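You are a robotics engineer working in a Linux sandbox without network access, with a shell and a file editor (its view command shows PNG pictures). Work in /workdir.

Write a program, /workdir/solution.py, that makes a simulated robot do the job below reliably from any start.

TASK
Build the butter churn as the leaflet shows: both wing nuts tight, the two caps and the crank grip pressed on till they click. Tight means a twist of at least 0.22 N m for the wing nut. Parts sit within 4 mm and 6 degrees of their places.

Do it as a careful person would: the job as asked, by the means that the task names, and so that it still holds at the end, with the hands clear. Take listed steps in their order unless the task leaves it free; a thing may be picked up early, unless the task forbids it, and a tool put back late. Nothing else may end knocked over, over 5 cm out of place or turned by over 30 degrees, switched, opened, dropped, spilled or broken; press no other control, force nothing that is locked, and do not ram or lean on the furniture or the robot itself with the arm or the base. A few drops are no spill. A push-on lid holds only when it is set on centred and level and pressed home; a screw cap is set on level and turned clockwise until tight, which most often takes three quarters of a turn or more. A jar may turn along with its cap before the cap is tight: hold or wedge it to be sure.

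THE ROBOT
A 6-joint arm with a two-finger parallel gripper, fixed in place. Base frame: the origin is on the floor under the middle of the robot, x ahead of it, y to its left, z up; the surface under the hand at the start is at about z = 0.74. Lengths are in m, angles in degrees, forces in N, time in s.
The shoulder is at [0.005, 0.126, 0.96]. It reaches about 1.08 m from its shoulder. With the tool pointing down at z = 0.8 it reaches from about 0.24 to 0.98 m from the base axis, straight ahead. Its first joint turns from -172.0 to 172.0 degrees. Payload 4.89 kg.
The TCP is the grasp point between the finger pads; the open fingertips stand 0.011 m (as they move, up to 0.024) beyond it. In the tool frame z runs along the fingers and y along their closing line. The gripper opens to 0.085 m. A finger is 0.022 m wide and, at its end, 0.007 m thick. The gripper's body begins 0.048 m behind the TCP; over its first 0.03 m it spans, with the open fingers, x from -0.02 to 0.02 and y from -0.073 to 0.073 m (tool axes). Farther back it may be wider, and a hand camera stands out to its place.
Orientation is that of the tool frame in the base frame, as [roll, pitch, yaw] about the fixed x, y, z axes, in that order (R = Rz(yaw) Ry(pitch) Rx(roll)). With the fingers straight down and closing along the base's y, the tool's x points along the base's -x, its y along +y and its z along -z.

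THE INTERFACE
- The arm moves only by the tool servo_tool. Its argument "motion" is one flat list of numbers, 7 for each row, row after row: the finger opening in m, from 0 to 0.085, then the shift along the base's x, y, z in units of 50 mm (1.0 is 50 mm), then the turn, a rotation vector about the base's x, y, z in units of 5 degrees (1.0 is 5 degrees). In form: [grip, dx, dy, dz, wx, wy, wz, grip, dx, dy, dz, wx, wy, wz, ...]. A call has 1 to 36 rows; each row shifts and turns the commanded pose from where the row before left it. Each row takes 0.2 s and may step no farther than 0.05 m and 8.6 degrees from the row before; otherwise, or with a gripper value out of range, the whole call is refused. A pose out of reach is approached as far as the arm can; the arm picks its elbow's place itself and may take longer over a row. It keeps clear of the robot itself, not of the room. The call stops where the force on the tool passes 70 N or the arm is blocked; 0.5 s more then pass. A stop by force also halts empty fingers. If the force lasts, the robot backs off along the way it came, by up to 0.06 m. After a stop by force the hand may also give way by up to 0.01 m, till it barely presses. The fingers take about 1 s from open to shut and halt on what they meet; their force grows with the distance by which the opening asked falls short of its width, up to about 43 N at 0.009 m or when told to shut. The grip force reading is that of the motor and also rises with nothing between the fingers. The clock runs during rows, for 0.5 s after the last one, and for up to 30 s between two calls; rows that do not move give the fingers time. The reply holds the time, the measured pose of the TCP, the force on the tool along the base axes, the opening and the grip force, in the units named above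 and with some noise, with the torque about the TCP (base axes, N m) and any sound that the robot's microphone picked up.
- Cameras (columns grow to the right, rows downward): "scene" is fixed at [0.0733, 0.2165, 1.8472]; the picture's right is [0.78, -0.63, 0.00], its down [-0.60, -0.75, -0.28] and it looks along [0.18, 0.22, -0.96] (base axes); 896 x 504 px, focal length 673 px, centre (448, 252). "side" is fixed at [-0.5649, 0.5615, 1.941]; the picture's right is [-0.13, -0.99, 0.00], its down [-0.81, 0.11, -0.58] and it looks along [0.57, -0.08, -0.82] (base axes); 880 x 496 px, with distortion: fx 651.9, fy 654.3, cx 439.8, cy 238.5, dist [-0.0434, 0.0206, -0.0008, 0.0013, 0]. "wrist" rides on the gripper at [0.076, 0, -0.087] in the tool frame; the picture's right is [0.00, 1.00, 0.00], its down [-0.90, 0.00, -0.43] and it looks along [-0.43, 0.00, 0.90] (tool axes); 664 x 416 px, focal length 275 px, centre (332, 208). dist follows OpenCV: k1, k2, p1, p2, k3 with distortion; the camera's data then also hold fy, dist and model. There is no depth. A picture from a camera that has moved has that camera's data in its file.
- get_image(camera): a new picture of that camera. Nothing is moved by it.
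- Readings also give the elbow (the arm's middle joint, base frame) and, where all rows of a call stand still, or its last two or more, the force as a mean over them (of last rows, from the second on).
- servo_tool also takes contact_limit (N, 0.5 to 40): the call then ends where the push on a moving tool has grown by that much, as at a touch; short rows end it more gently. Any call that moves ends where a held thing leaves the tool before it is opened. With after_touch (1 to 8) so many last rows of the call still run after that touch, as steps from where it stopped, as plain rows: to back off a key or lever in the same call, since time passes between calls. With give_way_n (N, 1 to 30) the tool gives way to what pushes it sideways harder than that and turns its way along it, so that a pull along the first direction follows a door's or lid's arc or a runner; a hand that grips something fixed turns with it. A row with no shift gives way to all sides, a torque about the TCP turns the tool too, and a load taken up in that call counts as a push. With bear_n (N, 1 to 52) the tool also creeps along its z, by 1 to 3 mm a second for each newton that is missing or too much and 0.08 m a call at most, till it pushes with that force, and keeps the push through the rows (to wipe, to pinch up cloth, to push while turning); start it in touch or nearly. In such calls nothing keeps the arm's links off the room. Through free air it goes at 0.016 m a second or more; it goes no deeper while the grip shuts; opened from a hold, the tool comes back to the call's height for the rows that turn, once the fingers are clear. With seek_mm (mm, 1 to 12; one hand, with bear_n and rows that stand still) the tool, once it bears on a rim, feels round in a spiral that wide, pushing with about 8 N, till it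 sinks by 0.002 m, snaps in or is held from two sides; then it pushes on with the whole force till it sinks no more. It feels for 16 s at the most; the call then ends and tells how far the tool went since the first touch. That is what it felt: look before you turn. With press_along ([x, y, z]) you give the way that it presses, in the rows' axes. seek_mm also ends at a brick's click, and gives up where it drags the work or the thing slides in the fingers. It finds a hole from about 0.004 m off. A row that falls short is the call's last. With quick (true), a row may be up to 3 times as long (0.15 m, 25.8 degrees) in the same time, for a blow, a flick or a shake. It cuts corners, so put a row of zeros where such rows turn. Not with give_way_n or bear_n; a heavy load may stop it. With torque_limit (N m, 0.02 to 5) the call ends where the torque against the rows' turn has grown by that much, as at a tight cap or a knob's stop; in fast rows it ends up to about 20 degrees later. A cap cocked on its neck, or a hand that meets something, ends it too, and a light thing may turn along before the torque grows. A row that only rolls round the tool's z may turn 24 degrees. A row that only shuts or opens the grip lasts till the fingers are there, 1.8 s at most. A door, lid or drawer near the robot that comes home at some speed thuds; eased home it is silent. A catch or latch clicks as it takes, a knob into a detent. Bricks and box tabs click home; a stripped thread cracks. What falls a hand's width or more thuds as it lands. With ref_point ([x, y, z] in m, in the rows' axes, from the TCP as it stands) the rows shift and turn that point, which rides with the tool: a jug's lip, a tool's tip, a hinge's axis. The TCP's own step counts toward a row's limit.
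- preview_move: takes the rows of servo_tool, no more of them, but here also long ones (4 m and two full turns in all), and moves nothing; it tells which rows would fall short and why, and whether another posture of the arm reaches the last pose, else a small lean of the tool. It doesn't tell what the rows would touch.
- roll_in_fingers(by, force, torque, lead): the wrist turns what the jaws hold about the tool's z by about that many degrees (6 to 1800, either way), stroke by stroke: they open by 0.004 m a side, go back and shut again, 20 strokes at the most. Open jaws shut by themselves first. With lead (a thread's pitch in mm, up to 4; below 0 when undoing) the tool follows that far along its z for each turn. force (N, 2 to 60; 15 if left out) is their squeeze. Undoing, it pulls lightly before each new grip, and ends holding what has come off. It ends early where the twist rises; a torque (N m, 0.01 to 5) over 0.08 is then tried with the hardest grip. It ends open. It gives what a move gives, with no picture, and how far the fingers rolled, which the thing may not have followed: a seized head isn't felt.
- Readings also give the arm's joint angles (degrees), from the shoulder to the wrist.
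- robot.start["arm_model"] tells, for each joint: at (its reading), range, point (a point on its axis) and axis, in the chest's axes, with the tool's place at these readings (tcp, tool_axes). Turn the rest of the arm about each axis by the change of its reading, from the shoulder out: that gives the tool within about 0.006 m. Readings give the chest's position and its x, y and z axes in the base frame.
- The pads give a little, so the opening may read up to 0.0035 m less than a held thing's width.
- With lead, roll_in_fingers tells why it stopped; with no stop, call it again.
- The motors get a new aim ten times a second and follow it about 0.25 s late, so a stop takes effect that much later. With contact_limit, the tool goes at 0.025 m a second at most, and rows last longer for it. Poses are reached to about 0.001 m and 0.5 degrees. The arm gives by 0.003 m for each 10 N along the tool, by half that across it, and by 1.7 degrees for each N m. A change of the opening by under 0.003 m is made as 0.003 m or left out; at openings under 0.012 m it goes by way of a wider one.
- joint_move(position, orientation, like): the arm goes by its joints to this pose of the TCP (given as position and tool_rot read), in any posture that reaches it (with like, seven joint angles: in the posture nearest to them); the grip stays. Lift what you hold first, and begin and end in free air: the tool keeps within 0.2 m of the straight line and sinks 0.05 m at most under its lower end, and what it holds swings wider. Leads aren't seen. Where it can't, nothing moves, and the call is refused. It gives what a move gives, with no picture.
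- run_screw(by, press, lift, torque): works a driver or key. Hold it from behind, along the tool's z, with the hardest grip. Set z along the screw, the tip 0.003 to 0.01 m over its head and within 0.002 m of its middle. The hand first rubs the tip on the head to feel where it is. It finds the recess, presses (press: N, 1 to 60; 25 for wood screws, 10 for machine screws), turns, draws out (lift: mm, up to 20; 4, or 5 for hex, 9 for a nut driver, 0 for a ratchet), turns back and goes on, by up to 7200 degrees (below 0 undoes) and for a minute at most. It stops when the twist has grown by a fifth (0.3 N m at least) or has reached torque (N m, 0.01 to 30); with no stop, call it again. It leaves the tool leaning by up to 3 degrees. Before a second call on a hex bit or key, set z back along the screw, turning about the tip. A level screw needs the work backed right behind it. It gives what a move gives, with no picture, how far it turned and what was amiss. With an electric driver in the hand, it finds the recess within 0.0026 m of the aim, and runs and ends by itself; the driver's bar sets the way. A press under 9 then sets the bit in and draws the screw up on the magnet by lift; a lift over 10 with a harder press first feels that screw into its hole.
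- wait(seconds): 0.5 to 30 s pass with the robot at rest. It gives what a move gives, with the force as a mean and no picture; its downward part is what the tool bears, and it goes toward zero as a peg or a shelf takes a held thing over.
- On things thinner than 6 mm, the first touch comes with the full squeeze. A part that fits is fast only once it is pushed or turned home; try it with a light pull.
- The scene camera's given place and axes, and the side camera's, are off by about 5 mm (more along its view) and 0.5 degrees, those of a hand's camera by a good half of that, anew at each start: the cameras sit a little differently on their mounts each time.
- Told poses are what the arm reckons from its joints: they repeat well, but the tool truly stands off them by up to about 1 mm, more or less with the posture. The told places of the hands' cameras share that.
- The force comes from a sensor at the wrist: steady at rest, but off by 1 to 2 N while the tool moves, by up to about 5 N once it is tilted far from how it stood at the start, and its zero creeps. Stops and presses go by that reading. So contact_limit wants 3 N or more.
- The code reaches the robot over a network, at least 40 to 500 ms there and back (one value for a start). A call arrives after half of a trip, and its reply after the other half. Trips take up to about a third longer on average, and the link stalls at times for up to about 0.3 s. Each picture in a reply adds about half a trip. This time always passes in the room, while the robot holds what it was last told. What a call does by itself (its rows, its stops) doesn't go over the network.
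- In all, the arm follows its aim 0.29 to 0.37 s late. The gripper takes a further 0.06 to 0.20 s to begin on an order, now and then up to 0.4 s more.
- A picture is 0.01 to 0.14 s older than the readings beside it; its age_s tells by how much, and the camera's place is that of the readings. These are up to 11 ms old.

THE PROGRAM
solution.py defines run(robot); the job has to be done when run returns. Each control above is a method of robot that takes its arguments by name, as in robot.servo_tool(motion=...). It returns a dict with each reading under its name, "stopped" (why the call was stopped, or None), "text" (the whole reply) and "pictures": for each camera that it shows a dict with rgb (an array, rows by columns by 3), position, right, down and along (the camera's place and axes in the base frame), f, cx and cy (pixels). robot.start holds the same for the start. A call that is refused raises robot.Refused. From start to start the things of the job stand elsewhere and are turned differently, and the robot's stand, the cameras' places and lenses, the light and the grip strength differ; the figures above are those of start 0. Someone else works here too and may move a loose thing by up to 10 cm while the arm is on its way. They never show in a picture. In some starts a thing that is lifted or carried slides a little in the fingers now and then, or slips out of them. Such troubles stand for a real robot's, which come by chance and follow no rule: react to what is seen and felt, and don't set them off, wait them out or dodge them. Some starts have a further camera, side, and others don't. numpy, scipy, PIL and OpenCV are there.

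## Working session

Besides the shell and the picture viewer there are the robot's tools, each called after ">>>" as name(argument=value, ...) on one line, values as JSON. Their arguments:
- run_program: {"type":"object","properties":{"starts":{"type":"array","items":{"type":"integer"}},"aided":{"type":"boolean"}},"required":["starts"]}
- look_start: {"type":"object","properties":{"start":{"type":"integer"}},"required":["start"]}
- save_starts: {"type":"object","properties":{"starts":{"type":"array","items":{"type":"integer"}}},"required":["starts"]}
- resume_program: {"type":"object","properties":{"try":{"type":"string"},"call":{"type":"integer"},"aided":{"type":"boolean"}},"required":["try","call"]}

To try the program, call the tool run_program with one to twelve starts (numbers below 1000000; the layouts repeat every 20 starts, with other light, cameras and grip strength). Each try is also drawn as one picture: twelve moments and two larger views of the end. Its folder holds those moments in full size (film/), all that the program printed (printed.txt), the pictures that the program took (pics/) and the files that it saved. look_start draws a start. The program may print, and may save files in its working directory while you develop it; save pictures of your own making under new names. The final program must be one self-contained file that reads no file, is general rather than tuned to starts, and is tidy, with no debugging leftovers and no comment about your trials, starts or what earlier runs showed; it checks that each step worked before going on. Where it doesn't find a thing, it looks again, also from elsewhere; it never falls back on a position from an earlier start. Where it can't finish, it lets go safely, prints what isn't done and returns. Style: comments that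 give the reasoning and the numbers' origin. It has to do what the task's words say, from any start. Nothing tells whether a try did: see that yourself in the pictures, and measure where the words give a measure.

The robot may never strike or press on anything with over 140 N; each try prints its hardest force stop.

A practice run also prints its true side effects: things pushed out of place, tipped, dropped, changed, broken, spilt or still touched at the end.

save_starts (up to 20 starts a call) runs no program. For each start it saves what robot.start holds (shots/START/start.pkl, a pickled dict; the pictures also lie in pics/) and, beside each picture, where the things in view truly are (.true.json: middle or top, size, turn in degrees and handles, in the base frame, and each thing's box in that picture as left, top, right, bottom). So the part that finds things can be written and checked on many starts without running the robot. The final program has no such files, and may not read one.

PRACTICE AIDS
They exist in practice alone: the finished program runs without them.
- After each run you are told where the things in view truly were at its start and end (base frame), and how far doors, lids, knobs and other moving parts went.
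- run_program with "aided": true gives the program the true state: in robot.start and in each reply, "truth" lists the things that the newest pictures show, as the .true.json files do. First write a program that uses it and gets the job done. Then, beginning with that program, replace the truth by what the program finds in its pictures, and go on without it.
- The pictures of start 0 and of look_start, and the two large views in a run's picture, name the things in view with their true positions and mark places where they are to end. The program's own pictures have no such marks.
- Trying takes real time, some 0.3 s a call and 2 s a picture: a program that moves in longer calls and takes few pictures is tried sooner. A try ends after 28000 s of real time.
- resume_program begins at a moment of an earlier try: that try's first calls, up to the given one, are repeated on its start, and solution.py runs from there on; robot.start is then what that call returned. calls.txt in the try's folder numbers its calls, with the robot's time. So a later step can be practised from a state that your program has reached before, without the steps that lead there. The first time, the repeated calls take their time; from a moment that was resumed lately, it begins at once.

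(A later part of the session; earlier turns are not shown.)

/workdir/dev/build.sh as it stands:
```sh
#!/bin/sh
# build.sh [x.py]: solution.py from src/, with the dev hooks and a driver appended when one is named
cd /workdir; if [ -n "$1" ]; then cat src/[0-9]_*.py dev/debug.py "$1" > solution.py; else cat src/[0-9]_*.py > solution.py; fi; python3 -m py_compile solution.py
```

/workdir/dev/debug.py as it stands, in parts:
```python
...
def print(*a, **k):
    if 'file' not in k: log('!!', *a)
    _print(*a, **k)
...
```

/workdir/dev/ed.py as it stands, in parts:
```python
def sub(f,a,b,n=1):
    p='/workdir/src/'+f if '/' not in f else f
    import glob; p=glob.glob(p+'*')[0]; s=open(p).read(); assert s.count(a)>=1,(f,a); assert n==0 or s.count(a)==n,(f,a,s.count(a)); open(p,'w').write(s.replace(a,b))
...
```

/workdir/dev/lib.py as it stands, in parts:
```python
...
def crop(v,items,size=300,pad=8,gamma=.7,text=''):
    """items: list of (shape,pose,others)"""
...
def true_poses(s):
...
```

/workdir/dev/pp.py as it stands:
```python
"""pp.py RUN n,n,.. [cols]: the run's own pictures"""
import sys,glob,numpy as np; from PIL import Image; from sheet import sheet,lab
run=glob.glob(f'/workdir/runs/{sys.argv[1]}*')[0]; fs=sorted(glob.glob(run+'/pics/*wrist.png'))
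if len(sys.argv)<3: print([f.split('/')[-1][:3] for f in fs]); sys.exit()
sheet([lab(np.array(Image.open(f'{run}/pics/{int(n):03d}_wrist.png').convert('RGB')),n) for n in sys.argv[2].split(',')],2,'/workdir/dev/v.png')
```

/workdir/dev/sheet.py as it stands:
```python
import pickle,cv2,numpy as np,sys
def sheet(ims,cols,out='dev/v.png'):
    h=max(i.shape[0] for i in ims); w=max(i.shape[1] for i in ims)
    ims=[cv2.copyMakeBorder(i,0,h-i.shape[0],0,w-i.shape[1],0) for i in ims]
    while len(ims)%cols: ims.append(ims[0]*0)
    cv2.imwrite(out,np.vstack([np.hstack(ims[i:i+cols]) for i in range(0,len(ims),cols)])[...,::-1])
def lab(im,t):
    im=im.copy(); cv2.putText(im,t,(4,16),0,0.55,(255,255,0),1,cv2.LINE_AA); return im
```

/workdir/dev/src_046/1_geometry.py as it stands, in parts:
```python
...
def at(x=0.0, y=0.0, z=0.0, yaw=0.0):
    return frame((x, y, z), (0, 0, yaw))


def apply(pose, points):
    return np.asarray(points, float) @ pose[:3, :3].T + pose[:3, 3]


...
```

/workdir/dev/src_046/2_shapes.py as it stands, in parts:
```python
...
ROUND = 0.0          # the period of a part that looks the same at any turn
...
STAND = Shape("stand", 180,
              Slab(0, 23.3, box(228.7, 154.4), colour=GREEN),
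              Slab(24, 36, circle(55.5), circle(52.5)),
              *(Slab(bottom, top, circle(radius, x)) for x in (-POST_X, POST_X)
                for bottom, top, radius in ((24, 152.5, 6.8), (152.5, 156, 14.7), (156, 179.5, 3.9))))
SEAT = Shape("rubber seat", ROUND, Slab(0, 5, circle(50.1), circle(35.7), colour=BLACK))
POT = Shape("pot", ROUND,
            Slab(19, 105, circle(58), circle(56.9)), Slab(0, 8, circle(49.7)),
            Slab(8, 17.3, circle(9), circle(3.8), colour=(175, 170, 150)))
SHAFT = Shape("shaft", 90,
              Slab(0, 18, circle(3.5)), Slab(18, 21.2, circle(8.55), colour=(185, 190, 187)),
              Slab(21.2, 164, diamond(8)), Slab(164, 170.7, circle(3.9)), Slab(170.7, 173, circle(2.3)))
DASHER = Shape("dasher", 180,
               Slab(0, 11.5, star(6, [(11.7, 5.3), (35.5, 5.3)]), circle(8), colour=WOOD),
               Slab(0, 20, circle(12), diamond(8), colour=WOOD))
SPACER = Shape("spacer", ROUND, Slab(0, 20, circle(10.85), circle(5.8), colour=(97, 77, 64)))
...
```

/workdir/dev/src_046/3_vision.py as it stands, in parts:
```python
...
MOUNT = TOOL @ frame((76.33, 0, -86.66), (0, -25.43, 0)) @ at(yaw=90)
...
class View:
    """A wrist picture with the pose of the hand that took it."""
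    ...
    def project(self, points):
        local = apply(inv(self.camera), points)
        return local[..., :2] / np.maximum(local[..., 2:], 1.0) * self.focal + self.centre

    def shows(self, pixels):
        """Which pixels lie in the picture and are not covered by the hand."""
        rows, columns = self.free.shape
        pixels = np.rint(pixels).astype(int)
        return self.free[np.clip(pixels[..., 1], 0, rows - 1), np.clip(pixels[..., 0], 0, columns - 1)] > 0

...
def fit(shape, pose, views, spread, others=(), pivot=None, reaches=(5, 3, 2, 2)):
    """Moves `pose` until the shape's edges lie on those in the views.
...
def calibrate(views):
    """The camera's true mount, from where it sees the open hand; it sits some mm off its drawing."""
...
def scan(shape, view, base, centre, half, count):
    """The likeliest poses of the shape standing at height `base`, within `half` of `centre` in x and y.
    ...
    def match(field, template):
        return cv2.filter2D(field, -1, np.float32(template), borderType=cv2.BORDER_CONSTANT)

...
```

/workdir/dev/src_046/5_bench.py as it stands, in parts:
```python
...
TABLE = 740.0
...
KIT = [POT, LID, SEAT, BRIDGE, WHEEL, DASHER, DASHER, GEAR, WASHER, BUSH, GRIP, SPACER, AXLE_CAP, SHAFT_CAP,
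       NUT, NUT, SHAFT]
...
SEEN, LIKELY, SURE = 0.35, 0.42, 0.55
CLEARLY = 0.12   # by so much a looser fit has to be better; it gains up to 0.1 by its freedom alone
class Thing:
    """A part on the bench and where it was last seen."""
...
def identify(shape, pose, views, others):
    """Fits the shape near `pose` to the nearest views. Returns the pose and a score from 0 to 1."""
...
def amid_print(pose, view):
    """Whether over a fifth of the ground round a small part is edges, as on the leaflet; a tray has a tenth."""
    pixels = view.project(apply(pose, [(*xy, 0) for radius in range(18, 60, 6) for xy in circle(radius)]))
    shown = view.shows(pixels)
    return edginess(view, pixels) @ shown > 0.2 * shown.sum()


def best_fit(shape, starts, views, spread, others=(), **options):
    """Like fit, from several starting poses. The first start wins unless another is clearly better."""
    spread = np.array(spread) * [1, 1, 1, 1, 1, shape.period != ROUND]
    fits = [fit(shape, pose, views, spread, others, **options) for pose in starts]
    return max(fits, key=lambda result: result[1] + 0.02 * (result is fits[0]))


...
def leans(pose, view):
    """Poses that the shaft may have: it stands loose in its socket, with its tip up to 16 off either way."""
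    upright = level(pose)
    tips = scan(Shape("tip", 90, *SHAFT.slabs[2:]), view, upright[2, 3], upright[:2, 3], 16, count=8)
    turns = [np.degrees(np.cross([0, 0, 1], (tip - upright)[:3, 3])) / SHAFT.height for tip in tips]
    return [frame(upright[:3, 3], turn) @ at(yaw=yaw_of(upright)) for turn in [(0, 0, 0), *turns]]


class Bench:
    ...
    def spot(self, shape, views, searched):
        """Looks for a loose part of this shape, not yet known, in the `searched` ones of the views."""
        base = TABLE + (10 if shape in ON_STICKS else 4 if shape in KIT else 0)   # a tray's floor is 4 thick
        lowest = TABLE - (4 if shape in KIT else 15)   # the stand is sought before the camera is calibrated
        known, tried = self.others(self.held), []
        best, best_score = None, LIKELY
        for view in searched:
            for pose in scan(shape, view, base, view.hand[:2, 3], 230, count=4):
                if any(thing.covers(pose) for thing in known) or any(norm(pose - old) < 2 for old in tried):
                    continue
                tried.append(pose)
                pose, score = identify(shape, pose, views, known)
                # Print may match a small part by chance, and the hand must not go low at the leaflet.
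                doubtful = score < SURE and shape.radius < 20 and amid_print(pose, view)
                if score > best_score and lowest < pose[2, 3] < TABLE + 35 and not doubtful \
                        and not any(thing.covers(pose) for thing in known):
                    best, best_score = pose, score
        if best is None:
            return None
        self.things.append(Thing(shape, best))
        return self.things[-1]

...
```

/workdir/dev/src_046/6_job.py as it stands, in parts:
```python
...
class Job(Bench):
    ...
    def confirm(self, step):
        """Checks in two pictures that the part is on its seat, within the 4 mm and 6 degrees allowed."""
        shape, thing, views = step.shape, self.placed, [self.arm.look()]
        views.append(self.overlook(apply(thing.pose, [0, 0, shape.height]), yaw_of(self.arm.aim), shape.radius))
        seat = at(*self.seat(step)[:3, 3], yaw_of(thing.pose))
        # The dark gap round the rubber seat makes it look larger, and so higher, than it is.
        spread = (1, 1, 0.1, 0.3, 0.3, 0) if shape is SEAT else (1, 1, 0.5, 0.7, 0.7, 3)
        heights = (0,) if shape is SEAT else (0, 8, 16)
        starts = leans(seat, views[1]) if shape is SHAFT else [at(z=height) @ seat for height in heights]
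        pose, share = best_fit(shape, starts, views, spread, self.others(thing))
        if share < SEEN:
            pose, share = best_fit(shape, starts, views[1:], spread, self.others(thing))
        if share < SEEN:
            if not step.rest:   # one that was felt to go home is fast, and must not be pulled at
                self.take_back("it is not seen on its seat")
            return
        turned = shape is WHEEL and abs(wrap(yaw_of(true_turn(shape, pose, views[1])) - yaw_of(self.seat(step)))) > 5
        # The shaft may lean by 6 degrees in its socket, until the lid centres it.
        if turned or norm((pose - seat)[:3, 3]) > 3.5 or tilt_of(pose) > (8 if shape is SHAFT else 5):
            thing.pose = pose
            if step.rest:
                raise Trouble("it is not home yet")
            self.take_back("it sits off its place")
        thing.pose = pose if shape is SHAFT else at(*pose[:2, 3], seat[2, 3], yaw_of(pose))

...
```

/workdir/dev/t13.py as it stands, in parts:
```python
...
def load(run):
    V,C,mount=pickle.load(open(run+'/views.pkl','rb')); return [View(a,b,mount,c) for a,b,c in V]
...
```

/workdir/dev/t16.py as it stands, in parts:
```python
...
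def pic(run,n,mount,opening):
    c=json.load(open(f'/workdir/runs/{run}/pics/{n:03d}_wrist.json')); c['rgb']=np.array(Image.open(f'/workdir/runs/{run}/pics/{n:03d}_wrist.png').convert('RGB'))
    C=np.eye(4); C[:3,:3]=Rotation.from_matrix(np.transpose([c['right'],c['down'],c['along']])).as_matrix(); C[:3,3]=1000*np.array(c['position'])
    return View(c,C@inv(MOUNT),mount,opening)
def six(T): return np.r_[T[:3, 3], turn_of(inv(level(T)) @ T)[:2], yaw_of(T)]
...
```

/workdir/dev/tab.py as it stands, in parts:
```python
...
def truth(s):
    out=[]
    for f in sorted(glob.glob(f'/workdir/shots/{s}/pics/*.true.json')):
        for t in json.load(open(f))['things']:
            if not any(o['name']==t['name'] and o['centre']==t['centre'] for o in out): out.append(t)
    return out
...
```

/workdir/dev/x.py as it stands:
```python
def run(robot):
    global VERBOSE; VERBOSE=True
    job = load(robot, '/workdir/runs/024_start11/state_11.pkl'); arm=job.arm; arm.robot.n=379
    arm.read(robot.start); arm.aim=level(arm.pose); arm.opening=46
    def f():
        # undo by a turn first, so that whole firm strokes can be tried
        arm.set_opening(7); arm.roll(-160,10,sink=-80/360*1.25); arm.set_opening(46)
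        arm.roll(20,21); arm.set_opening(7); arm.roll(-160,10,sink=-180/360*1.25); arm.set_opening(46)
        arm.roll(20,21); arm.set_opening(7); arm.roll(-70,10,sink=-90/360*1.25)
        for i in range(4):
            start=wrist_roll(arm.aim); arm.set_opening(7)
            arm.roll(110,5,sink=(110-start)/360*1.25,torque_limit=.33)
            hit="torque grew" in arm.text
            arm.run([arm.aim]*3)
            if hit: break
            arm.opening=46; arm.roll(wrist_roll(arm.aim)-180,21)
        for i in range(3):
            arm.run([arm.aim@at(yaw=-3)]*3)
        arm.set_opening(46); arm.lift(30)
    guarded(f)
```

```bash
cd /workdir/dev; cat > t30.py <<'EOF'
from t16 import *
run='046_start513'
mount=calibrate([pic(run,n,MOUNT,85) for n in (4,6,9,11,14,16,19,21,24,26)]); print(six(inv(MOUNT)@mount))
print([ (t['name'],t['centre'],t['yaw']) for t in truth(513%20) if t['name']=='churn stand'])
st=[p for sh,p,_ in true_poses(513) if sh is STAND][0]
v=[pic(run,n,mount,32) for n in (162,164)]
def T(sh,p,b=True): t=Thing(sh,p); t.built=b; return t
st,s=best_fit(STAND,[st,st@at(yaw=180)],v,(3,3,.2,0,0,2),reaches=(8,5,3,2,2)); print('stand',s,six(st))
pot,s=fit(POT,st@at(z=29),v,(1,1,.1,0,0,0)); print('pot',s,six(pot))
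v0=[pic(run,n,mount,22) for n in (153,155)]
shaft,s=best_fit(SHAFT,leans(pot@at(z=3.5),v0[0]),v0,(0.3,0.3,0,1.5,1.5,3),[T(POT,pot)]); print('shaft',s,six(shaft))
dash,s=fit(DASHER,pot@at(z=25),v0,(1,1,.5,.7,.7,3),[T(POT,pot),T(SHAFT,shaft)]); print('dasher',s,six(dash))
others=[T(STAND,st),T(POT,pot),T(SHAFT,shaft),T(DASHER,dash)]
seat=pot@at(z=45); ims=[]
for h in (0,8,16):
    p,s=fit(SPACER,at(z=h)@seat,v,(1,1,.5,.7,.7,0),others); print(h,f'{s:.2f}',six(p)-six(seat))
    ims+=[crop(x,[(SPACER,p,others)],330,pad=15) for x in v]
    for x in v: print('    ',fit(SPACER,p,[x],(.1,.1,.1,.1,.1,0),others,reaches=(2,2))[1])
sheet(ims,4,'v.png')
EOF
python t30.py
```

```text
[-1.88  1.03  1.07 -0.22 -0.09 -0.05]
[('churn stand', [0.414, 0.512, 0.83], -45.0)]
stand 0.4033528475671529 [414.14 513.3  739.7   -0.    -0.   -45.2 ]
pot 0.448774400397041 [413.81 512.23 768.5    0.    -0.   -45.2 ]
shaft 0.47252874221583263 [413.57 512.54 772.    -0.09  -0.09 -45.04]
dasher 0.5897038073277043 [413.65 512.85 794.01  -0.07  -0.12 -46.13]
0 0.57 [ 0.09  0.85  0.28 -0.18  0.04 -0.  ]
     0.5814943717960089
     0.510539095954664
8 0.55 [-0.06  0.32  7.61 -0.17  0.13 -0.  ]
     0.48702789394377033
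     0.6240535351371753
16 0.38 [ 0.55  1.11 15.99 -0.08  0.09 -0.  ]
     0.33039219559817523
     0.4403699531059309
```

View /workdir/dev/v.png

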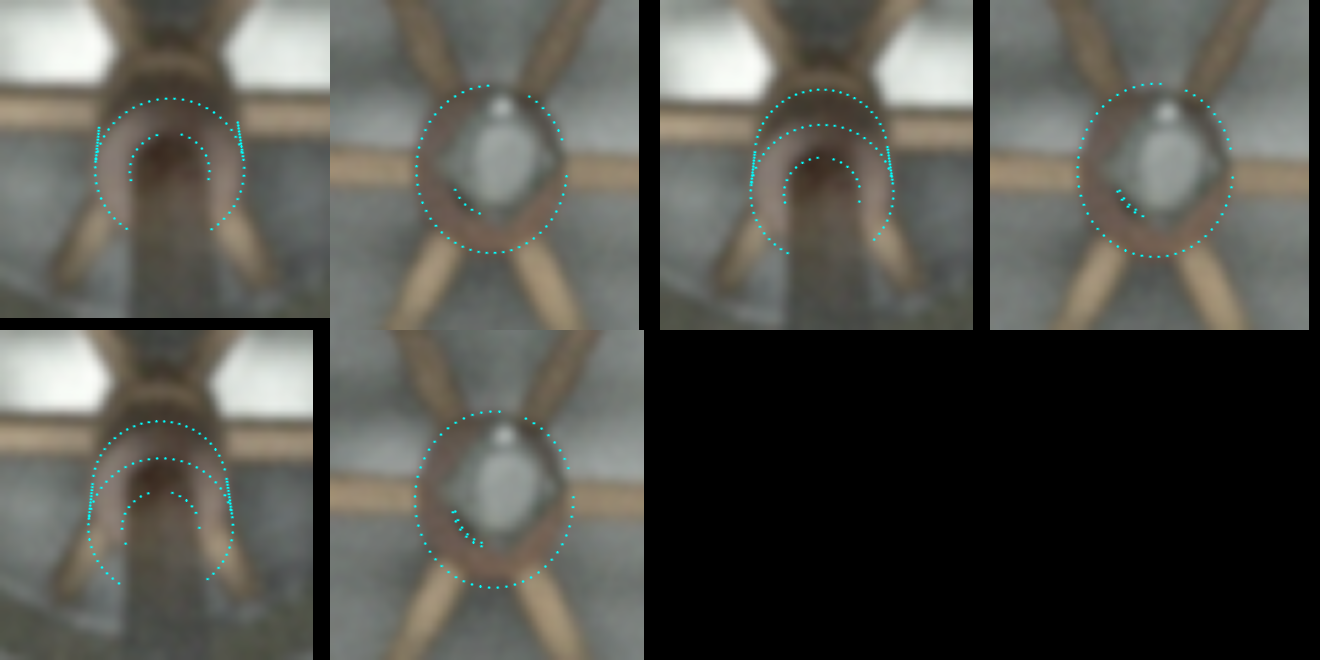

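```bash
cd /workdir/dev; ls ../runs/*/views.pkl | awk -F/ '{print substr($3,1,3)}' | sort | uniq -c | tr '\n' ' '; echo; cat show.py; nproc; grep -h confirm ../runs/036_start*/log.txt | head -20
```

```text
      1 011       1 013       1 014       1 015       1 016       1 017       1 018       1 019       1 020       4 022      12 023      12 024       1 025       1 026      12 027       1 028       1 029      12 030       2 031       2 032      12 033      12 036       3 037       3 038       2 040       1 043       4 044 
"""show.py RUN a-b|a,b,c [size] : crops of logged fits;  show.py RUN v1,v2 : whole views"""
from lib import *
SH={s.name:s for s in [STAND,*KIT]}
run=glob.glob(f'/workdir/runs/{sys.argv[1]}*')[0]; V,C,mount=pickle.load(open(run+'/views.pkl','rb'))
view=lambda n:View(V[n][0],V[n][1],mount,V[n][2])
if __name__=='__main__':
    ims=[]; size=int(sys.argv[3]) if len(sys.argv)>3 else 260
    for a in sys.argv[2].split(','):
        if a[0]=='v': ims.append(lab(V[int(a[1:])][0]['rgb'],a)); continue
        for i in range(int(a.split('-')[0]),min(int(a.split('-')[-1])+1,len(C))):
            n,name,pose,oth,share,_=C[i]; ims.append(crop(view(n),[(SH[name],pose,[Thing(SH[k],p) for k,p in oth])],size,text=f'{i} {share:.2f}'))
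    sheet(ims,max(1,min(len(ims),1330//max(i.shape[1] for i in ims))),'/workdir/dev/v.png')
2
  11 confirm rubber seat v[15, 16] 0.63 [ 456.38  465.13  764.11    0.24    0.1  -103.7 ] d [-0.04 -0.22 -0.02  0.24  0.1   0.  ]
  23 confirm pot v[22, 23] 0.69 [457.44 464.74 769.54   0.36  -0.08 -73.8 ] d [ 0.75  0.22  0.35  0.36 -0.08  0.  ]
  35 confirm shaft v[29, 30] 0.70 [457.78 464.64 772.99   0.08  -0.14 -46.79] d [ 0.05  0.06  0.37  0.08 -0.14  1.81]
  47 confirm dasher v[37, 38] 0.74 [457.49 465.21 794.19  -0.17  -0.12 130.39] d [-0.23  0.63  0.07 -0.17 -0.12 -0.68]
  59 confirm spacer v[45, 46] 0.73 [456.47 464.23 814.18   0.14  -0.08  11.1 ] d [-1.25 -0.35  0.07  0.14 -0.08  0.  ]
  71 confirm dasher v[53, 54] 0.82 [456.69 464.82 834.07  -0.26   0.06 130.77] d [-1.03  0.24 -0.04 -0.26  0.06 -0.27]
  83 confirm splash lid v[61, 62] 0.87 [457.69 464.29 867.89   0.77  -0.47 -33.5 ] d [-0.03 -0.29 -0.23  0.77 -0.47  0.  ]
  95 confirm bridge v[68, 69] 0.76 [456.89 465.75 896.55  -0.16  -0.13 -48.89] d [-0.12  0.49  0.3  -0.16 -0.13 -0.03]
  107 confirm thrust washer v[75, 76] 0.84 [417.21 431.25 908.    -0.08  -0.07  11.4 ] d [-0.23 -0.12 -0.39 -0.08 -0.07 -0.  ]
  119 confirm flanged bush v[82, 83] 0.74 [456.8  465.46 900.82  -0.06  -0.13  56.1 ] d [-0.15 -0.49  0.44 -0.06 -0.13  0.  ]
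  131 confirm wing nut v[89, 90] 0.64 [512.74 401.25 908.67  -0.34   0.22 108.27] d [-0.19 -0.27  0.43 -0.34  0.22  5.67]
  143 confirm wing nut v[96, 97] 0.62 [400.71 529.28 907.99  -0.17   0.13 115.09] d [ 0.06 -0.23 -0.19 -0.17  0.13  5.19]
  155 confirm small gear v[103, 104] 0.78 [456.54 465.94 912.49  -0.63  -0.14  40.9 ] d [-0.41 -0.    0.1  -0.63 -0.14  0.02]
  167 confirm crank wheel v[110, 111] 0.75 [417.35 431.35 912.85   0.46  -0.42 -48.7 ] d [ 0.02  0.28  0.53  0.46 -0.42  0.02]
  11 confirm rubber seat v[15, 16] 0.68 [444.64 438.78 763.27   0.09   0.03 -93.11] d [-0.58 -0.38 -0.02  0.09  0.03  0.  ]
  23 confirm pot v[22, 23] 0.70 [445.78 438.39 768.95   0.19  -0.07 -62.9 ] d [ 0.27 -0.3   0.44  0.19 -0.07  0.  ]
  35 confirm shaft v[29, 30] 0.71 [445.72 437.75 772.98  -2.12   1.79 -38.02] d [-0.15 -0.51  1.05 -2.12  1.79 -0.51]
  47 confirm dasher v[37, 38] 0.71 [445.02 438.47 792.91  -0.43   0.24 142.52] d [-0.85  0.22 -0.52 -0.43  0.24  0.07]
  59 confirm spacer v[45, 46] 0.70 [445.47 437.96 813.69   0.    -0.06  22.3 ] d [-0.4  -0.29  0.26  0.   -0.06 -0.  ]
  71 confirm dasher v[53, 54] 0.81 [445.94 438.12 833.11   0.03  -0.03 142.56] d [ 0.08 -0.13 -0.33  0.03 -0.03  0.38]
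```

```bash
cd /workdir/dev; cat > t31.py <<'EOF'
from lib import *
import re,collections
from multiprocessing import Pool
SH={s.name:s for s in [STAND,*KIT]}
def one(run):
    V,C,mount=pickle.load(open(run+'/views.pkl','rb')); view=lambda n:View(V[n][0],V[n][1],mount,V[n][2]); out=[]
    for l in open(run+'/log.txt'):
        m=re.match(r'\s+(\d+) confirm (.*) v\[(\d+), (\d+)\] ([\d.]+)',l)
        if not m: continue
        i,name=int(m[1]),m[2]; shape=SH[name]
        if shape in (SEAT,SHAFT): continue
        n,_,pose,oth,share,seat=C[i]; others=[Thing(SH[k],p) for k,p in oth]; vs=[view(int(m[3])),view(int(m[4]))]
        sp=np.array((1,1,.5,.7,.7,3*(shape.period!=ROUND)))
        r=[]
        for h in (0,8,16,-8,-12):
            p,s=fit(shape,at(z=h)@seat,vs,sp,others if h>=0 else [o for o in others]); r+=[s,(p-seat)[2,3]]
        out.append((run.split('/')[-1],name,r))
    return out
if __name__=='__main__':
    runs=sorted(r for p in ('030','033','036') for r in glob.glob(f'/workdir/runs/{p}_*'))
    with Pool(2) as p: R=sum(p.map(one,runs),[])
    pickle.dump(R,open('t31.pkl','wb'))
    by=collections.defaultdict(list)
    for run,name,r in R: by[name].append(r)
    for name,a in by.items():
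        a=np.array(a); s=a[:,::2]; z=a[:,1::2]
        far=abs(z)>3.5
        up=np.where(far[:,1:3],s[:,1:3],0).max(1); dn=np.where(far[:,3:5],s[:,3:5],0).max(1)
        print(f'{name:14s} n={len(a)} seat min {s[:,0].min():.2f} med {np.median(s[:,0]):.2f} | seat-raised min {np.sort(s[:,0]-up)[:3]} med {np.median(s[:,0]-up):.2f} | seat-lowered min {np.sort(s[:,0]-dn)[:3]} med {np.median(s[:,0]-dn):.2f}')
EOF
time python t31.py
```

```text
pot            n=36 seat min 0.56 med 0.66 | seat-raised min [0.11 0.2  0.22] med 0.39 | seat-lowered min [0.28 0.56 0.59] med 0.66
dasher         n=72 seat min 0.64 med 0.75 | seat-raised min [0.04 0.06 0.07] med 0.14 | seat-lowered min [0.05 0.06 0.06] med 0.15
spacer         n=36 seat min 0.53 med 0.67 | seat-raised min [-0.01  0.    0.06] med 0.11 | seat-lowered min [-0.01 -0.    0.02] med 0.11
splash lid     n=36 seat min 0.83 med 0.87 | seat-raised min [0.5  0.52 0.53] med 0.59 | seat-lowered min [0.32 0.33 0.33] med 0.37
bridge         n=36 seat min 0.71 med 0.75 | seat-raised min [0.14 0.15 0.16] med 0.43 | seat-lowered min [0.28 0.29 0.33] med 0.38
thrust washer  n=36 seat min 0.76 med 0.84 | seat-raised min [0.36 0.37 0.38] med 0.46 | seat-lowered min [0.76 0.78 0.78] med 0.84
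flanged bush   n=36 seat min 0.73 med 0.79 | seat-raised min [0.25 0.28 0.28] med 0.33 | seat-lowered min [0.15 0.15 0.16] med 0.22
wing nut       n=71 seat min 0.50 med 0.62 | seat-raised min [0.12 0.13 0.14] med 0.21 | seat-lowered min [0.09 0.11 0.11] med 0.18
small gear     n=35 seat min 0.70 med 0.78 | seat-raised min [0.31 0.34 0.38] med 0.43 | seat-lowered min [0.17 0.22 0.22] med 0.29
crank wheel    n=35 seat min 0.71 med 0.75 | seat-raised min [0.49 0.49 0.5 ] med 0.53 | seat-lowered min [0.41 0.42 0.43] med 0.46
real	0m32.812s
user	0m51.503s
sys	0m2.189s
```

```bash
cd /workdir/dev; grep -H " confirm " ../runs/0[2-4]*/log.txt | sed -E 's#../runs/([^/]*)/log.txt: +[0-9]+ confirm (.*) v\[[^]]*\] ([0-9.]+).*#\3 \2 \1#' | sort -n | head -24; cat ../runs/046_start507/printed.txt; python pp.py 046_start507 | cut -c1-500
```

```text
0.27 rubber seat 022_start1
0.32 wing nut 027_start2
0.34 yellow cap 022_start2
0.36 yellow cap 022_start7
0.38 wing nut 027_start2
0.40 shaft 022_start3
0.40 wing nut 024_start11
0.50 rubber seat 022_start3
0.50 wing nut 030_start110
0.53 spacer 030_start110
0.53 wing nut 033_start206
0.54 wing nut 033_start211
0.55 rubber seat 027_start19
0.55 wing nut 024_start9
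0.55 wing nut 030_start104
0.55 wing nut 033_start202
0.55 wing nut 033_start206
0.55 wing nut 036_start317
0.56 spacer 030_start114
0.56 wing nut 036_start325
0.57 spacer 027_start16
0.57 wing nut 027_start0
0.57 wing nut 027_start8
0.57 wing nut 030_start106
The shaft: the shaft is nowhere to be seen.
The churn is built.
['000', '004', '006', '009', '011', '014', '016', '019', '021', '024', '026', '029', '031', '039', '042', '047', '053', '055', '059', '061', '067', '070', '075', '082', '084', '087', '089', '091', '094', '096', '098', '101', '103', '105', '108', '110', '112', '115', '117', '119', '121', '124', '126', '128', '130', '136', '138', '141', '143', '145', '147', '153', '155', '159', '173', '175', '177', '181', '186', '188', '190', '193', '200', '202', '205', '208', '213', '216', '218', '220', '227', '2
```

```bash
cd /workdir/dev; cat > t32.py <<'EOF'
from t16 import *
run='046_start507'
ns=[int(f.split('/')[-1][:3]) for f in sorted(glob.glob(f'/workdir/runs/{run}/pics/*wrist.png'))]
sv=(4,6,9,11,14,16,19,21,24,26)
mount=calibrate([pic(run,n,MOUNT,85) for n in sv]); print(six(inv(MOUNT)@mount))
tp=[p for sh,p,_ in true_poses(507) if sh is SHAFT][0]; print(six(tp))
for n in ns[:56]:
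    v=pic(run,n,mount,85); print(n,six(v.hand)[[0,1,2,5]],v.shows(v.project(apply(tp,[[0,0,0],[0,0,173]]))))
EOF
python t32.py
```

```text
[ 0.49 -0.44 -2.18  0.11 -0.1  -0.23]
[ 96. 588. 744.   0.   0. -36.]
0 [ 349.68  362.49 1035.48    0.13] [False False]
4 [ 253.55  535.51 1023.95   64.87] [ True  True]
6 [ 322.94  496.39 1024.15   56.98] [ True False]
9 [  29.51  568.47 1023.96   39.7 ] [ True  True]
11 [ -48.14  724.38 1024.13   39.72] [ True  True]
14 [ 121.08  858.56 1023.93   39.71] [False False]
16 [ 214.1   720.72 1023.82   39.71] [False False]
19 [ 481.78  397.28 1024.08   39.72] [False False]
21 [ 605.49  278.87 1024.49   39.73] [False False]
24 [ 435.99  139.26 1024.29   39.71] [False False]
26 [ 323.76  266.22 1023.79   39.73] [ True False]
29 [198.09 814.38 813.94  75.17] [False False]
31 [228.54 761.87 786.15  75.14] [False False]
39 [229.35 762.26 801.34  75.15] [False False]
42 [316.56 433.28 959.95 -45.06] [False False]
47 [232.34 457.92 808.6  -45.09] [False False]
53 [232.1  457.44 957.29 -45.09] [False False]
55 [293.01 456.83 957.5  -45.07] [False False]
59 [ 70.   892.7  892.15  74.89] [False False]
61 [116.06 843.47 879.11  74.92] [False False]
67 [116.06 843.78 867.51  74.91] [False False]
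70 [ 336.41  466.34 1033.59  -15.69] [False False]
75 [248.1  432.26 882.27 -15.29] [False False]
82 [247.64 431.96 957.8  -15.32] [False False]
84 [296.19 477.33 958.04 -15.33] [False False]
87 [ 226.92  506.04 1024.2    65.8 ] [ True  True]
89 [ 297.49  467.64 1024.03   57.73] [ True  True]
91 [  86.48  581.38 1023.64   81.4 ] [ True  True]
94 [  98.56  407.38 1024.19   76.43] [ True  True]
96 [ 286.19  306.52 1024.09   47.16] [ True False]
98 [ 438.81  392.22 1023.84   41.9 ] [False False]
101 [ 432.64  591.88 1023.96   54.1 ] [False False]
103 [ 256.73  686.9  1023.94   69.47] [ True False]
105 [ -89.73  676.78 1024.26   97.63] [ True  True]
108 [-137.7   475.18 1023.65  106.21] [ True  True]
110 [-113.43  403.89 1024.19  105.73] [ True  True]
112 [ 199.32  369.38 1023.86   61.81] [ True False]
115 [ 400.24  127.45 1024.     18.08] [False False]
117 [ 472.97  146.12 1023.91   17.57] [False False]
119 [ 614.29  297.3  1024.13   26.  ] [False False]
121 [ 662.5   498.76 1024.01   37.06] [False False]
124 [ 589.02  679.27 1024.48   49.28] [False False]
126 [ 424.45  779.76 1024.03   61.79] [False False]
128 [ 241.05  841.48 1024.13   74.3 ] [False False]
130 [  52.17  826.87 1024.29   86.23] [False False]
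136 [ 227.59  506.41 1023.77   66.1 ] [ True  True]
138 [ 297.67  467.95 1023.58   57.88] [ True  True]
141 [  87.75  542.63 1024.1    81.05] [ True  True]
143 [ 102.37  631.46 1023.82   81.05] [ True  True]
145 [ 86.24 662.72 958.93  96.93] [ True  True]
147 [ 96.17 586.94 945.23  98.43] [ True  True]
153 [ 95.81 587.11 919.43 100.68] [ True  True]
155 [ 339.32  479.96 1084.94   -4.67] [False False]
159 [264.13 486.58 943.86  -6.02] [False False]
173 [262.87 486.7  983.7   -6.01] [False False]
175 [339.3  477.81 988.25  -6.04] [False False]
```

```bash
cd /workdir/dev; cat >> t32.py <<'EOF'
print()
def spotlog(views,searched):
    for view in searched:
        for pose in scan(SHAFT,view,TABLE+4,view.hand[:2,3],230,count=4):
            d=norm((pose-tp)[:2,3])
            if d<25:
                p,s=identify(SHAFT,pose,views,[]); print('   view',view.n,'scan off %.1f'%d,'score %.2f'%s,'amid',amid_print(p,view),six(p))
def P(n): v=pic(run,n,mount,85); v.n=n; return v
S=[P(n) for n in sv]; print('stock'); spotlog(S,S[2:])
vs=[]; print('search')
for n in (87,89,91,94,96,98,101,103,105,108,110,112):
    vs.append(P(n))
    if len(vs)>1: print(n); spotlog(vs,vs[-2:])
print('again'); vs=[P(136),P(138)]; spotlog(vs,vs)
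sheet([crop(P(n),[(SHAFT,tp,[])],330,pad=25) for n in (4,9,11,87,89,91,94,136)],4,'v.png')
EOF
python t32.py | tail -n +59
```

```text
stock
   view 9 scan off 0.9 score 0.57 amid True [ 95.04 586.81 744.    -0.     0.    52.01]
   view 11 scan off 0.9 score 0.57 amid True [ 95.02 586.83 744.    -0.    -0.    59.65]
search
89
91
94
96
98
101
103
105
   view 105 scan off 0.5 score 0.49 amid True [ 94.97 587.05 744.     0.     0.    24.11]
108
   view 105 scan off 0.5 score 0.49 amid True [ 94.97 587.05 744.     0.     0.    24.11]
   view 108 scan off 1.4 score 0.51 amid True [ 95.1  586.75 744.     0.     0.    13.35]
110
   view 108 scan off 1.4 score 0.51 amid True [ 95.1  586.75 744.     0.     0.    13.35]
112
again
   view 136 scan off 1.6 score 0.59 amid True [ 95.3  586.36 744.     0.     0.    52.48]
```

View /workdir/dev/v.png

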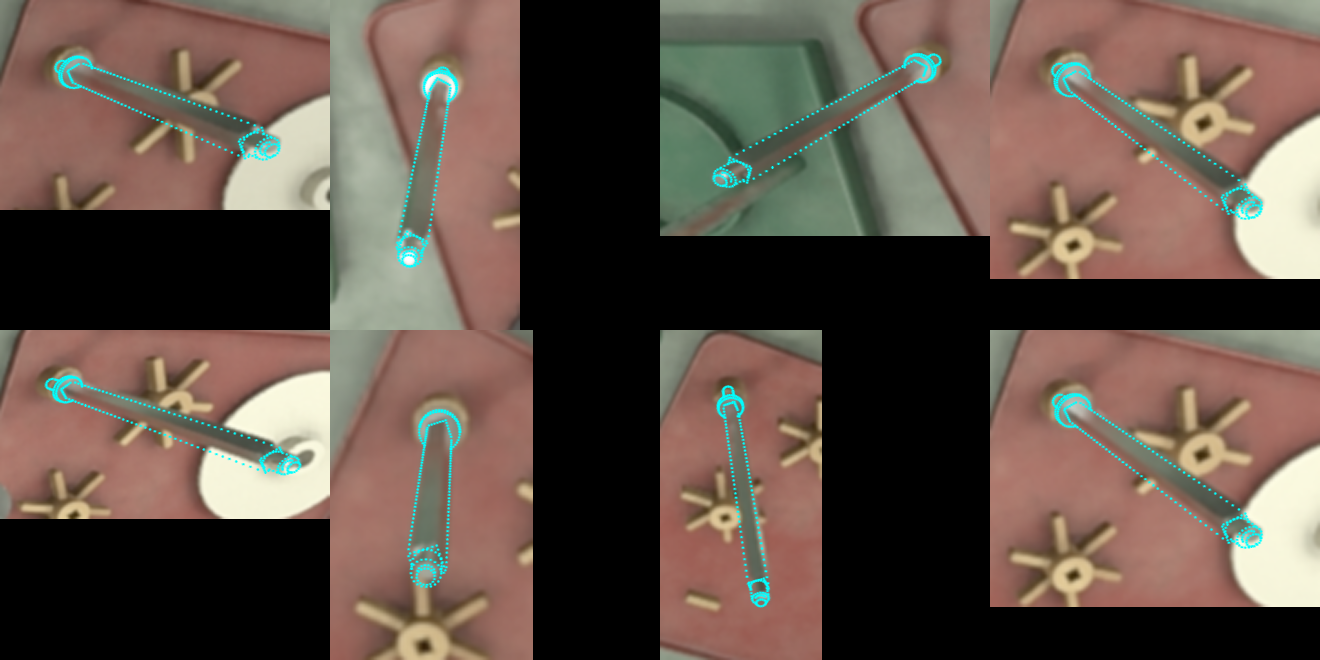

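```bash
cd /workdir/dev; cat ed.py; for r in 030 033 036 039 046; do for f in ../runs/${r}_*/printed.txt; do echo "$(echo $f | cut -d/ -f3): $(grep -v '^The churn is built' $f | sort | uniq -c | tr '\n' '|' | cut -c1-260)"; done; done | grep -v ': $'
```

```text
def sub(f,a,b,n=1):
    p='/workdir/src/'+f if '/' not in f else f
    import glob; p=glob.glob(p+'*')[0]; s=open(p).read(); assert s.count(a)>=1,(f,a); assert n==0 or s.count(a)==n,(f,a,s.count(a)); open(p,'w').write(s.replace(a,b))
def between(f,a,b,new):
    import glob; p=glob.glob('/workdir/src/'+f+'*')[0]; s=open(p).read(); i=s.index(a); j=s.index(b,i+1) if b else len(s); open(p,'w').write(s[:i]+new+s[j:])
030_start101:       1 The shaft: a move was cut short (stopped in row 5: the held thing left the tool; the commanded pose is now the measured one).|      2 The shaft: it has moved.|
030_start103:       2 The shaft: it sits off its place.|
030_start110:       1 The flanged bush is no longer where it was.|      1 The flanged bush: it has moved.|
030_start113:       1 The wing nut: it won't go onto its seat.|      1 The yellow cap is no longer where it was.|      1 The yellow cap: it has moved.|
030_start114:       1 The dasher is no longer where it was.|      1 The dasher: it has moved.|
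033_start200:       1 The dasher is no longer where it was.|      1 The dasher: it has moved.|
033_start205:       1 The yellow cap is no longer where it was.|      1 The yellow cap: it has moved.|
033_start210:       1 The rubber seat: a move was cut short (stopped in row 7: the held thing left the tool; the commanded pose is now the measured one).|      1 The small gear: a move was cut short (stopped in row 6: the held thing left the tool; the commanded pose is now 
033_start218:       1 The yellow cap is no longer where it was.|      1 The yellow cap: it has moved.|
033_start223:       1 The rubber seat: a move was cut short (stopped in row 5: the held thing left the tool; the commanded pose is now the measured one).|      1 The rubber seat: a move was cut short (stopped in row 7: the held thing left the tool; the commanded pose is now
036_start313:       1 The dasher is no longer where it was.|      1 The small gear: it won't go onto its seat.|
036_start319:       1 Given up: the wing nut could not be built in. Not built in: wing nut, small gear, crank wheel, black cap, yellow cap, crank grip.|      1 The spacer: it has moved.|      4 The wing nut is no longer where it was.|      1 The wing nut: a move was cut sho
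036_start320:       1 The dasher is no longer where it was.|      1 The dasher: it has moved.|
036_start322:       1 The flanged bush is no longer where it was.|      1 The flanged bush: it has moved.|
039_start400:       1 The bridge: a move was cut short (stopped in row 5: the held thing left the tool; the commanded pose is now the measured one).|
039_start403:       1 The black cap is no longer where it was.|      1 The black cap: it has moved.|
039_start407:       1 Given up: the wing nut could not be built in. Not built in: wing nut, small gear, crank wheel, black cap, yellow cap, crank grip.|      5 The wing nut: a move was cut short (stopped in row 6: the held thing left the tool; the commanded pose is now the 
039_start410:       1 The dasher is no longer where it was.|
039_start411:       1 Given up: the rubber seat could not be built in. Not built in: rubber seat, pot, shaft, dasher, spacer, dasher, splash lid, bridge, thrust washer, flanged bush, wing nut, wing nut, small gear, crank wheel, black cap, yellow cap, crank grip.|      1 The
039_start416:       1 The bridge: a move was cut short (stopped in row 7: the held thing left the tool; the commanded pose is now the measured one).|      1 The bridge: it won't go onto its seat.|
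046_start500:       1 The dasher is no longer where it was.|      1 The dasher: it has moved.|
046_start507:       1 The shaft: the shaft is nowhere to be seen.|
046_start509:       1 The wing nut: a move was cut short (stopped in row 7: the held thing left the tool; the commanded pose is now the measured one).|
046_start513:       1 Given up: the spacer could not be built in. Not built in: spacer, dasher, splash lid, bridge, thrust washer, flanged bush, wing nut, wing nut, small gear, crank wheel, black cap, yellow cap, crank grip.|      1 The spacer: it sits off its place.|      
046_start517:       1 The dasher is no longer where it was.|      1 The dasher: it has moved.|
```

```bash
cd /workdir/dev; python - <<'EOF'
from ed import *
sub('5_','''def best_fit(shape, starts, views, spread, others=(), **options):
    """Like fit, from several starting poses. The first start wins unless another is clearly better."""''',
'''def best_fit(shape, starts, views, spread, others=(), lead=0.02, **options):
    """Like fit, from several starting poses. The first start wins unless another is better by `lead`."""''')
sub('5_','result[1] + 0.02 * (result is fits[0])','result[1] + lead * (result is fits[0])')
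sub('5_','doubtful = score < SURE and shape.radius < 20 and amid_print(pose, view)',
        'doubtful = score < SURE and shape.radius < 20 and shape is not SHAFT and amid_print(pose, view)')
sub('6_','''        pose, share = best_fit(shape, starts, views, spread, self.others(thing))
        if share < SEEN:
            pose, share = best_fit(shape, starts, views[1:], spread, self.others(thing))
''','''        # Deep in the pot a part is seen along the shaft, and looks much the same when it is taken to be 8 higher.
        options = {"lead": CLEARLY} if shape in (DASHER, SPACER) else {}
        pose, share = best_fit(shape, starts, views, spread, self.others(thing), **options)
        if share < SEEN:
            pose, share = best_fit(shape, starts, views[1:], spread, self.others(thing), **options)
''')
EOF
cat > t33.py <<'EOF'
"""take_stock offline on the pictures of finished runs"""
from t16 import *
from multiprocessing import Pool
class B(Bench):
    def __init__(s): s.things=[]; s.held=None
def one(run):
    s=int(run.split('start')[1])
    ns=[int(f.split('/')[-1][:3]) for f in sorted(glob.glob(f'/workdir/runs/{run}/pics/*wrist.png'))][1:]
    vs=[]
    for n in ns:
        v=pic(run,n,MOUNT,85)
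        if v.hand[2,3]<1020: break
        vs.append(v)
    vs=vs[:10] if len(vs)<=10 else vs
    m=calibrate(vs)
    for v in vs: v.mount=m
    tp=true_poses(s); st=[p for sh,p,_ in tp if sh is STAND][0]
    b=B(); b.things.append(Thing(STAND,identify(STAND,st,vs,())[0])); out=[]
    for shape in KIT:
        known=list(b.things); t=b.spot(shape,vs,vs[-8:])
        if t is None: out.append((shape.name,None,None,None)); continue
        d=min(norm((p-t.pose)[:2,3]) for sh,p,_ in tp if sh is shape)
        sc=identify(shape,t.pose,vs,known)[1]
        out.append((shape.name,d,sc,t.pose))
    print(run,len(vs),'missed',[o[0] for o in out if o[1] is None],'far',[(o[0],round(o[1]),round(o[2],2)) for o in out if o[1] and o[1]>8],'low',[(o[0],round(o[2],2)) for o in out if o[2] and o[2]<.53],flush=True)
    return run,out
if __name__=='__main__':
    runs=sorted(r.split('/')[-1] for p in sys.argv[1:] for r in glob.glob(f'/workdir/runs/{p}_*'))
    with Pool(2) as p: R=p.map(one,runs,1)
    pickle.dump(R,open('t33.pkl','wb'))
EOF
time python t33.py 046 039
```

```text
039_start401 10 missed [] far [] low [('yellow cap', np.float64(0.52))]
039_start400 19 missed [] far [] low []
039_start403 10 missed [] far [] low [('shaft', np.float64(0.51))]
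039_start404 10 missed [] far [] low []
039_start407 10 missed [] far [] low []
039_start406 10 missed [] far [] low []
039_start408 10 missed [] far [] low []
039_start410 10 missed [] far [] low []
039_start415 10 missed [] far [] low []
039_start411 10 missed [] far [] low [('pot', np.float64(0.5))]
039_start418 10 missed [] far [] low []
039_start416 10 missed [] far [] low [('pot', np.float64(0.53))]
046_start500 10 missed [] far [] low [('yellow cap', np.float64(0.49))]
046_start502 10 missed [] far [] low []
046_start507 10 missed [] far [] low []
046_start505 10 missed [] far [] low []
Still running in the background as job /tmp/bash_jobs.1000/9986d43ca7c3 (pid 13512).
```

```bash
cat /tmp/bash_jobs.1000/9986d43ca7c3/stdout | tail -9; cat /tmp/bash_jobs.1000/9986d43ca7c3/stderr; cd /workdir; dev/build.sh dev/full.py; cd dev; timeout 250 python dry.py 1 0 | tail -3
```

```text
046_start505 10 missed [] far [] low []
046_start511 10 missed [] far [] low []
046_start509 10 missed [] far [] low []
046_start512 10 missed [] far [] low []
046_start513 10 missed [] far [] low [('pot', np.float64(0.48)), ('yellow cap', np.float64(0.51))]
046_start516 10 missed [] far [] low []
046_start514 10 missed [] far [] low [('yellow cap', np.float64(0.46))]
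046_start519 10 missed [] far [] low []
046_start517 10 missed [] far [] low []

real	13m36.530s
user	26m39.111s
sys	0m4.206s
Given up: the crank won't stay in the leaflet's position. Not built in: nothing.
398 moves 5 s
```

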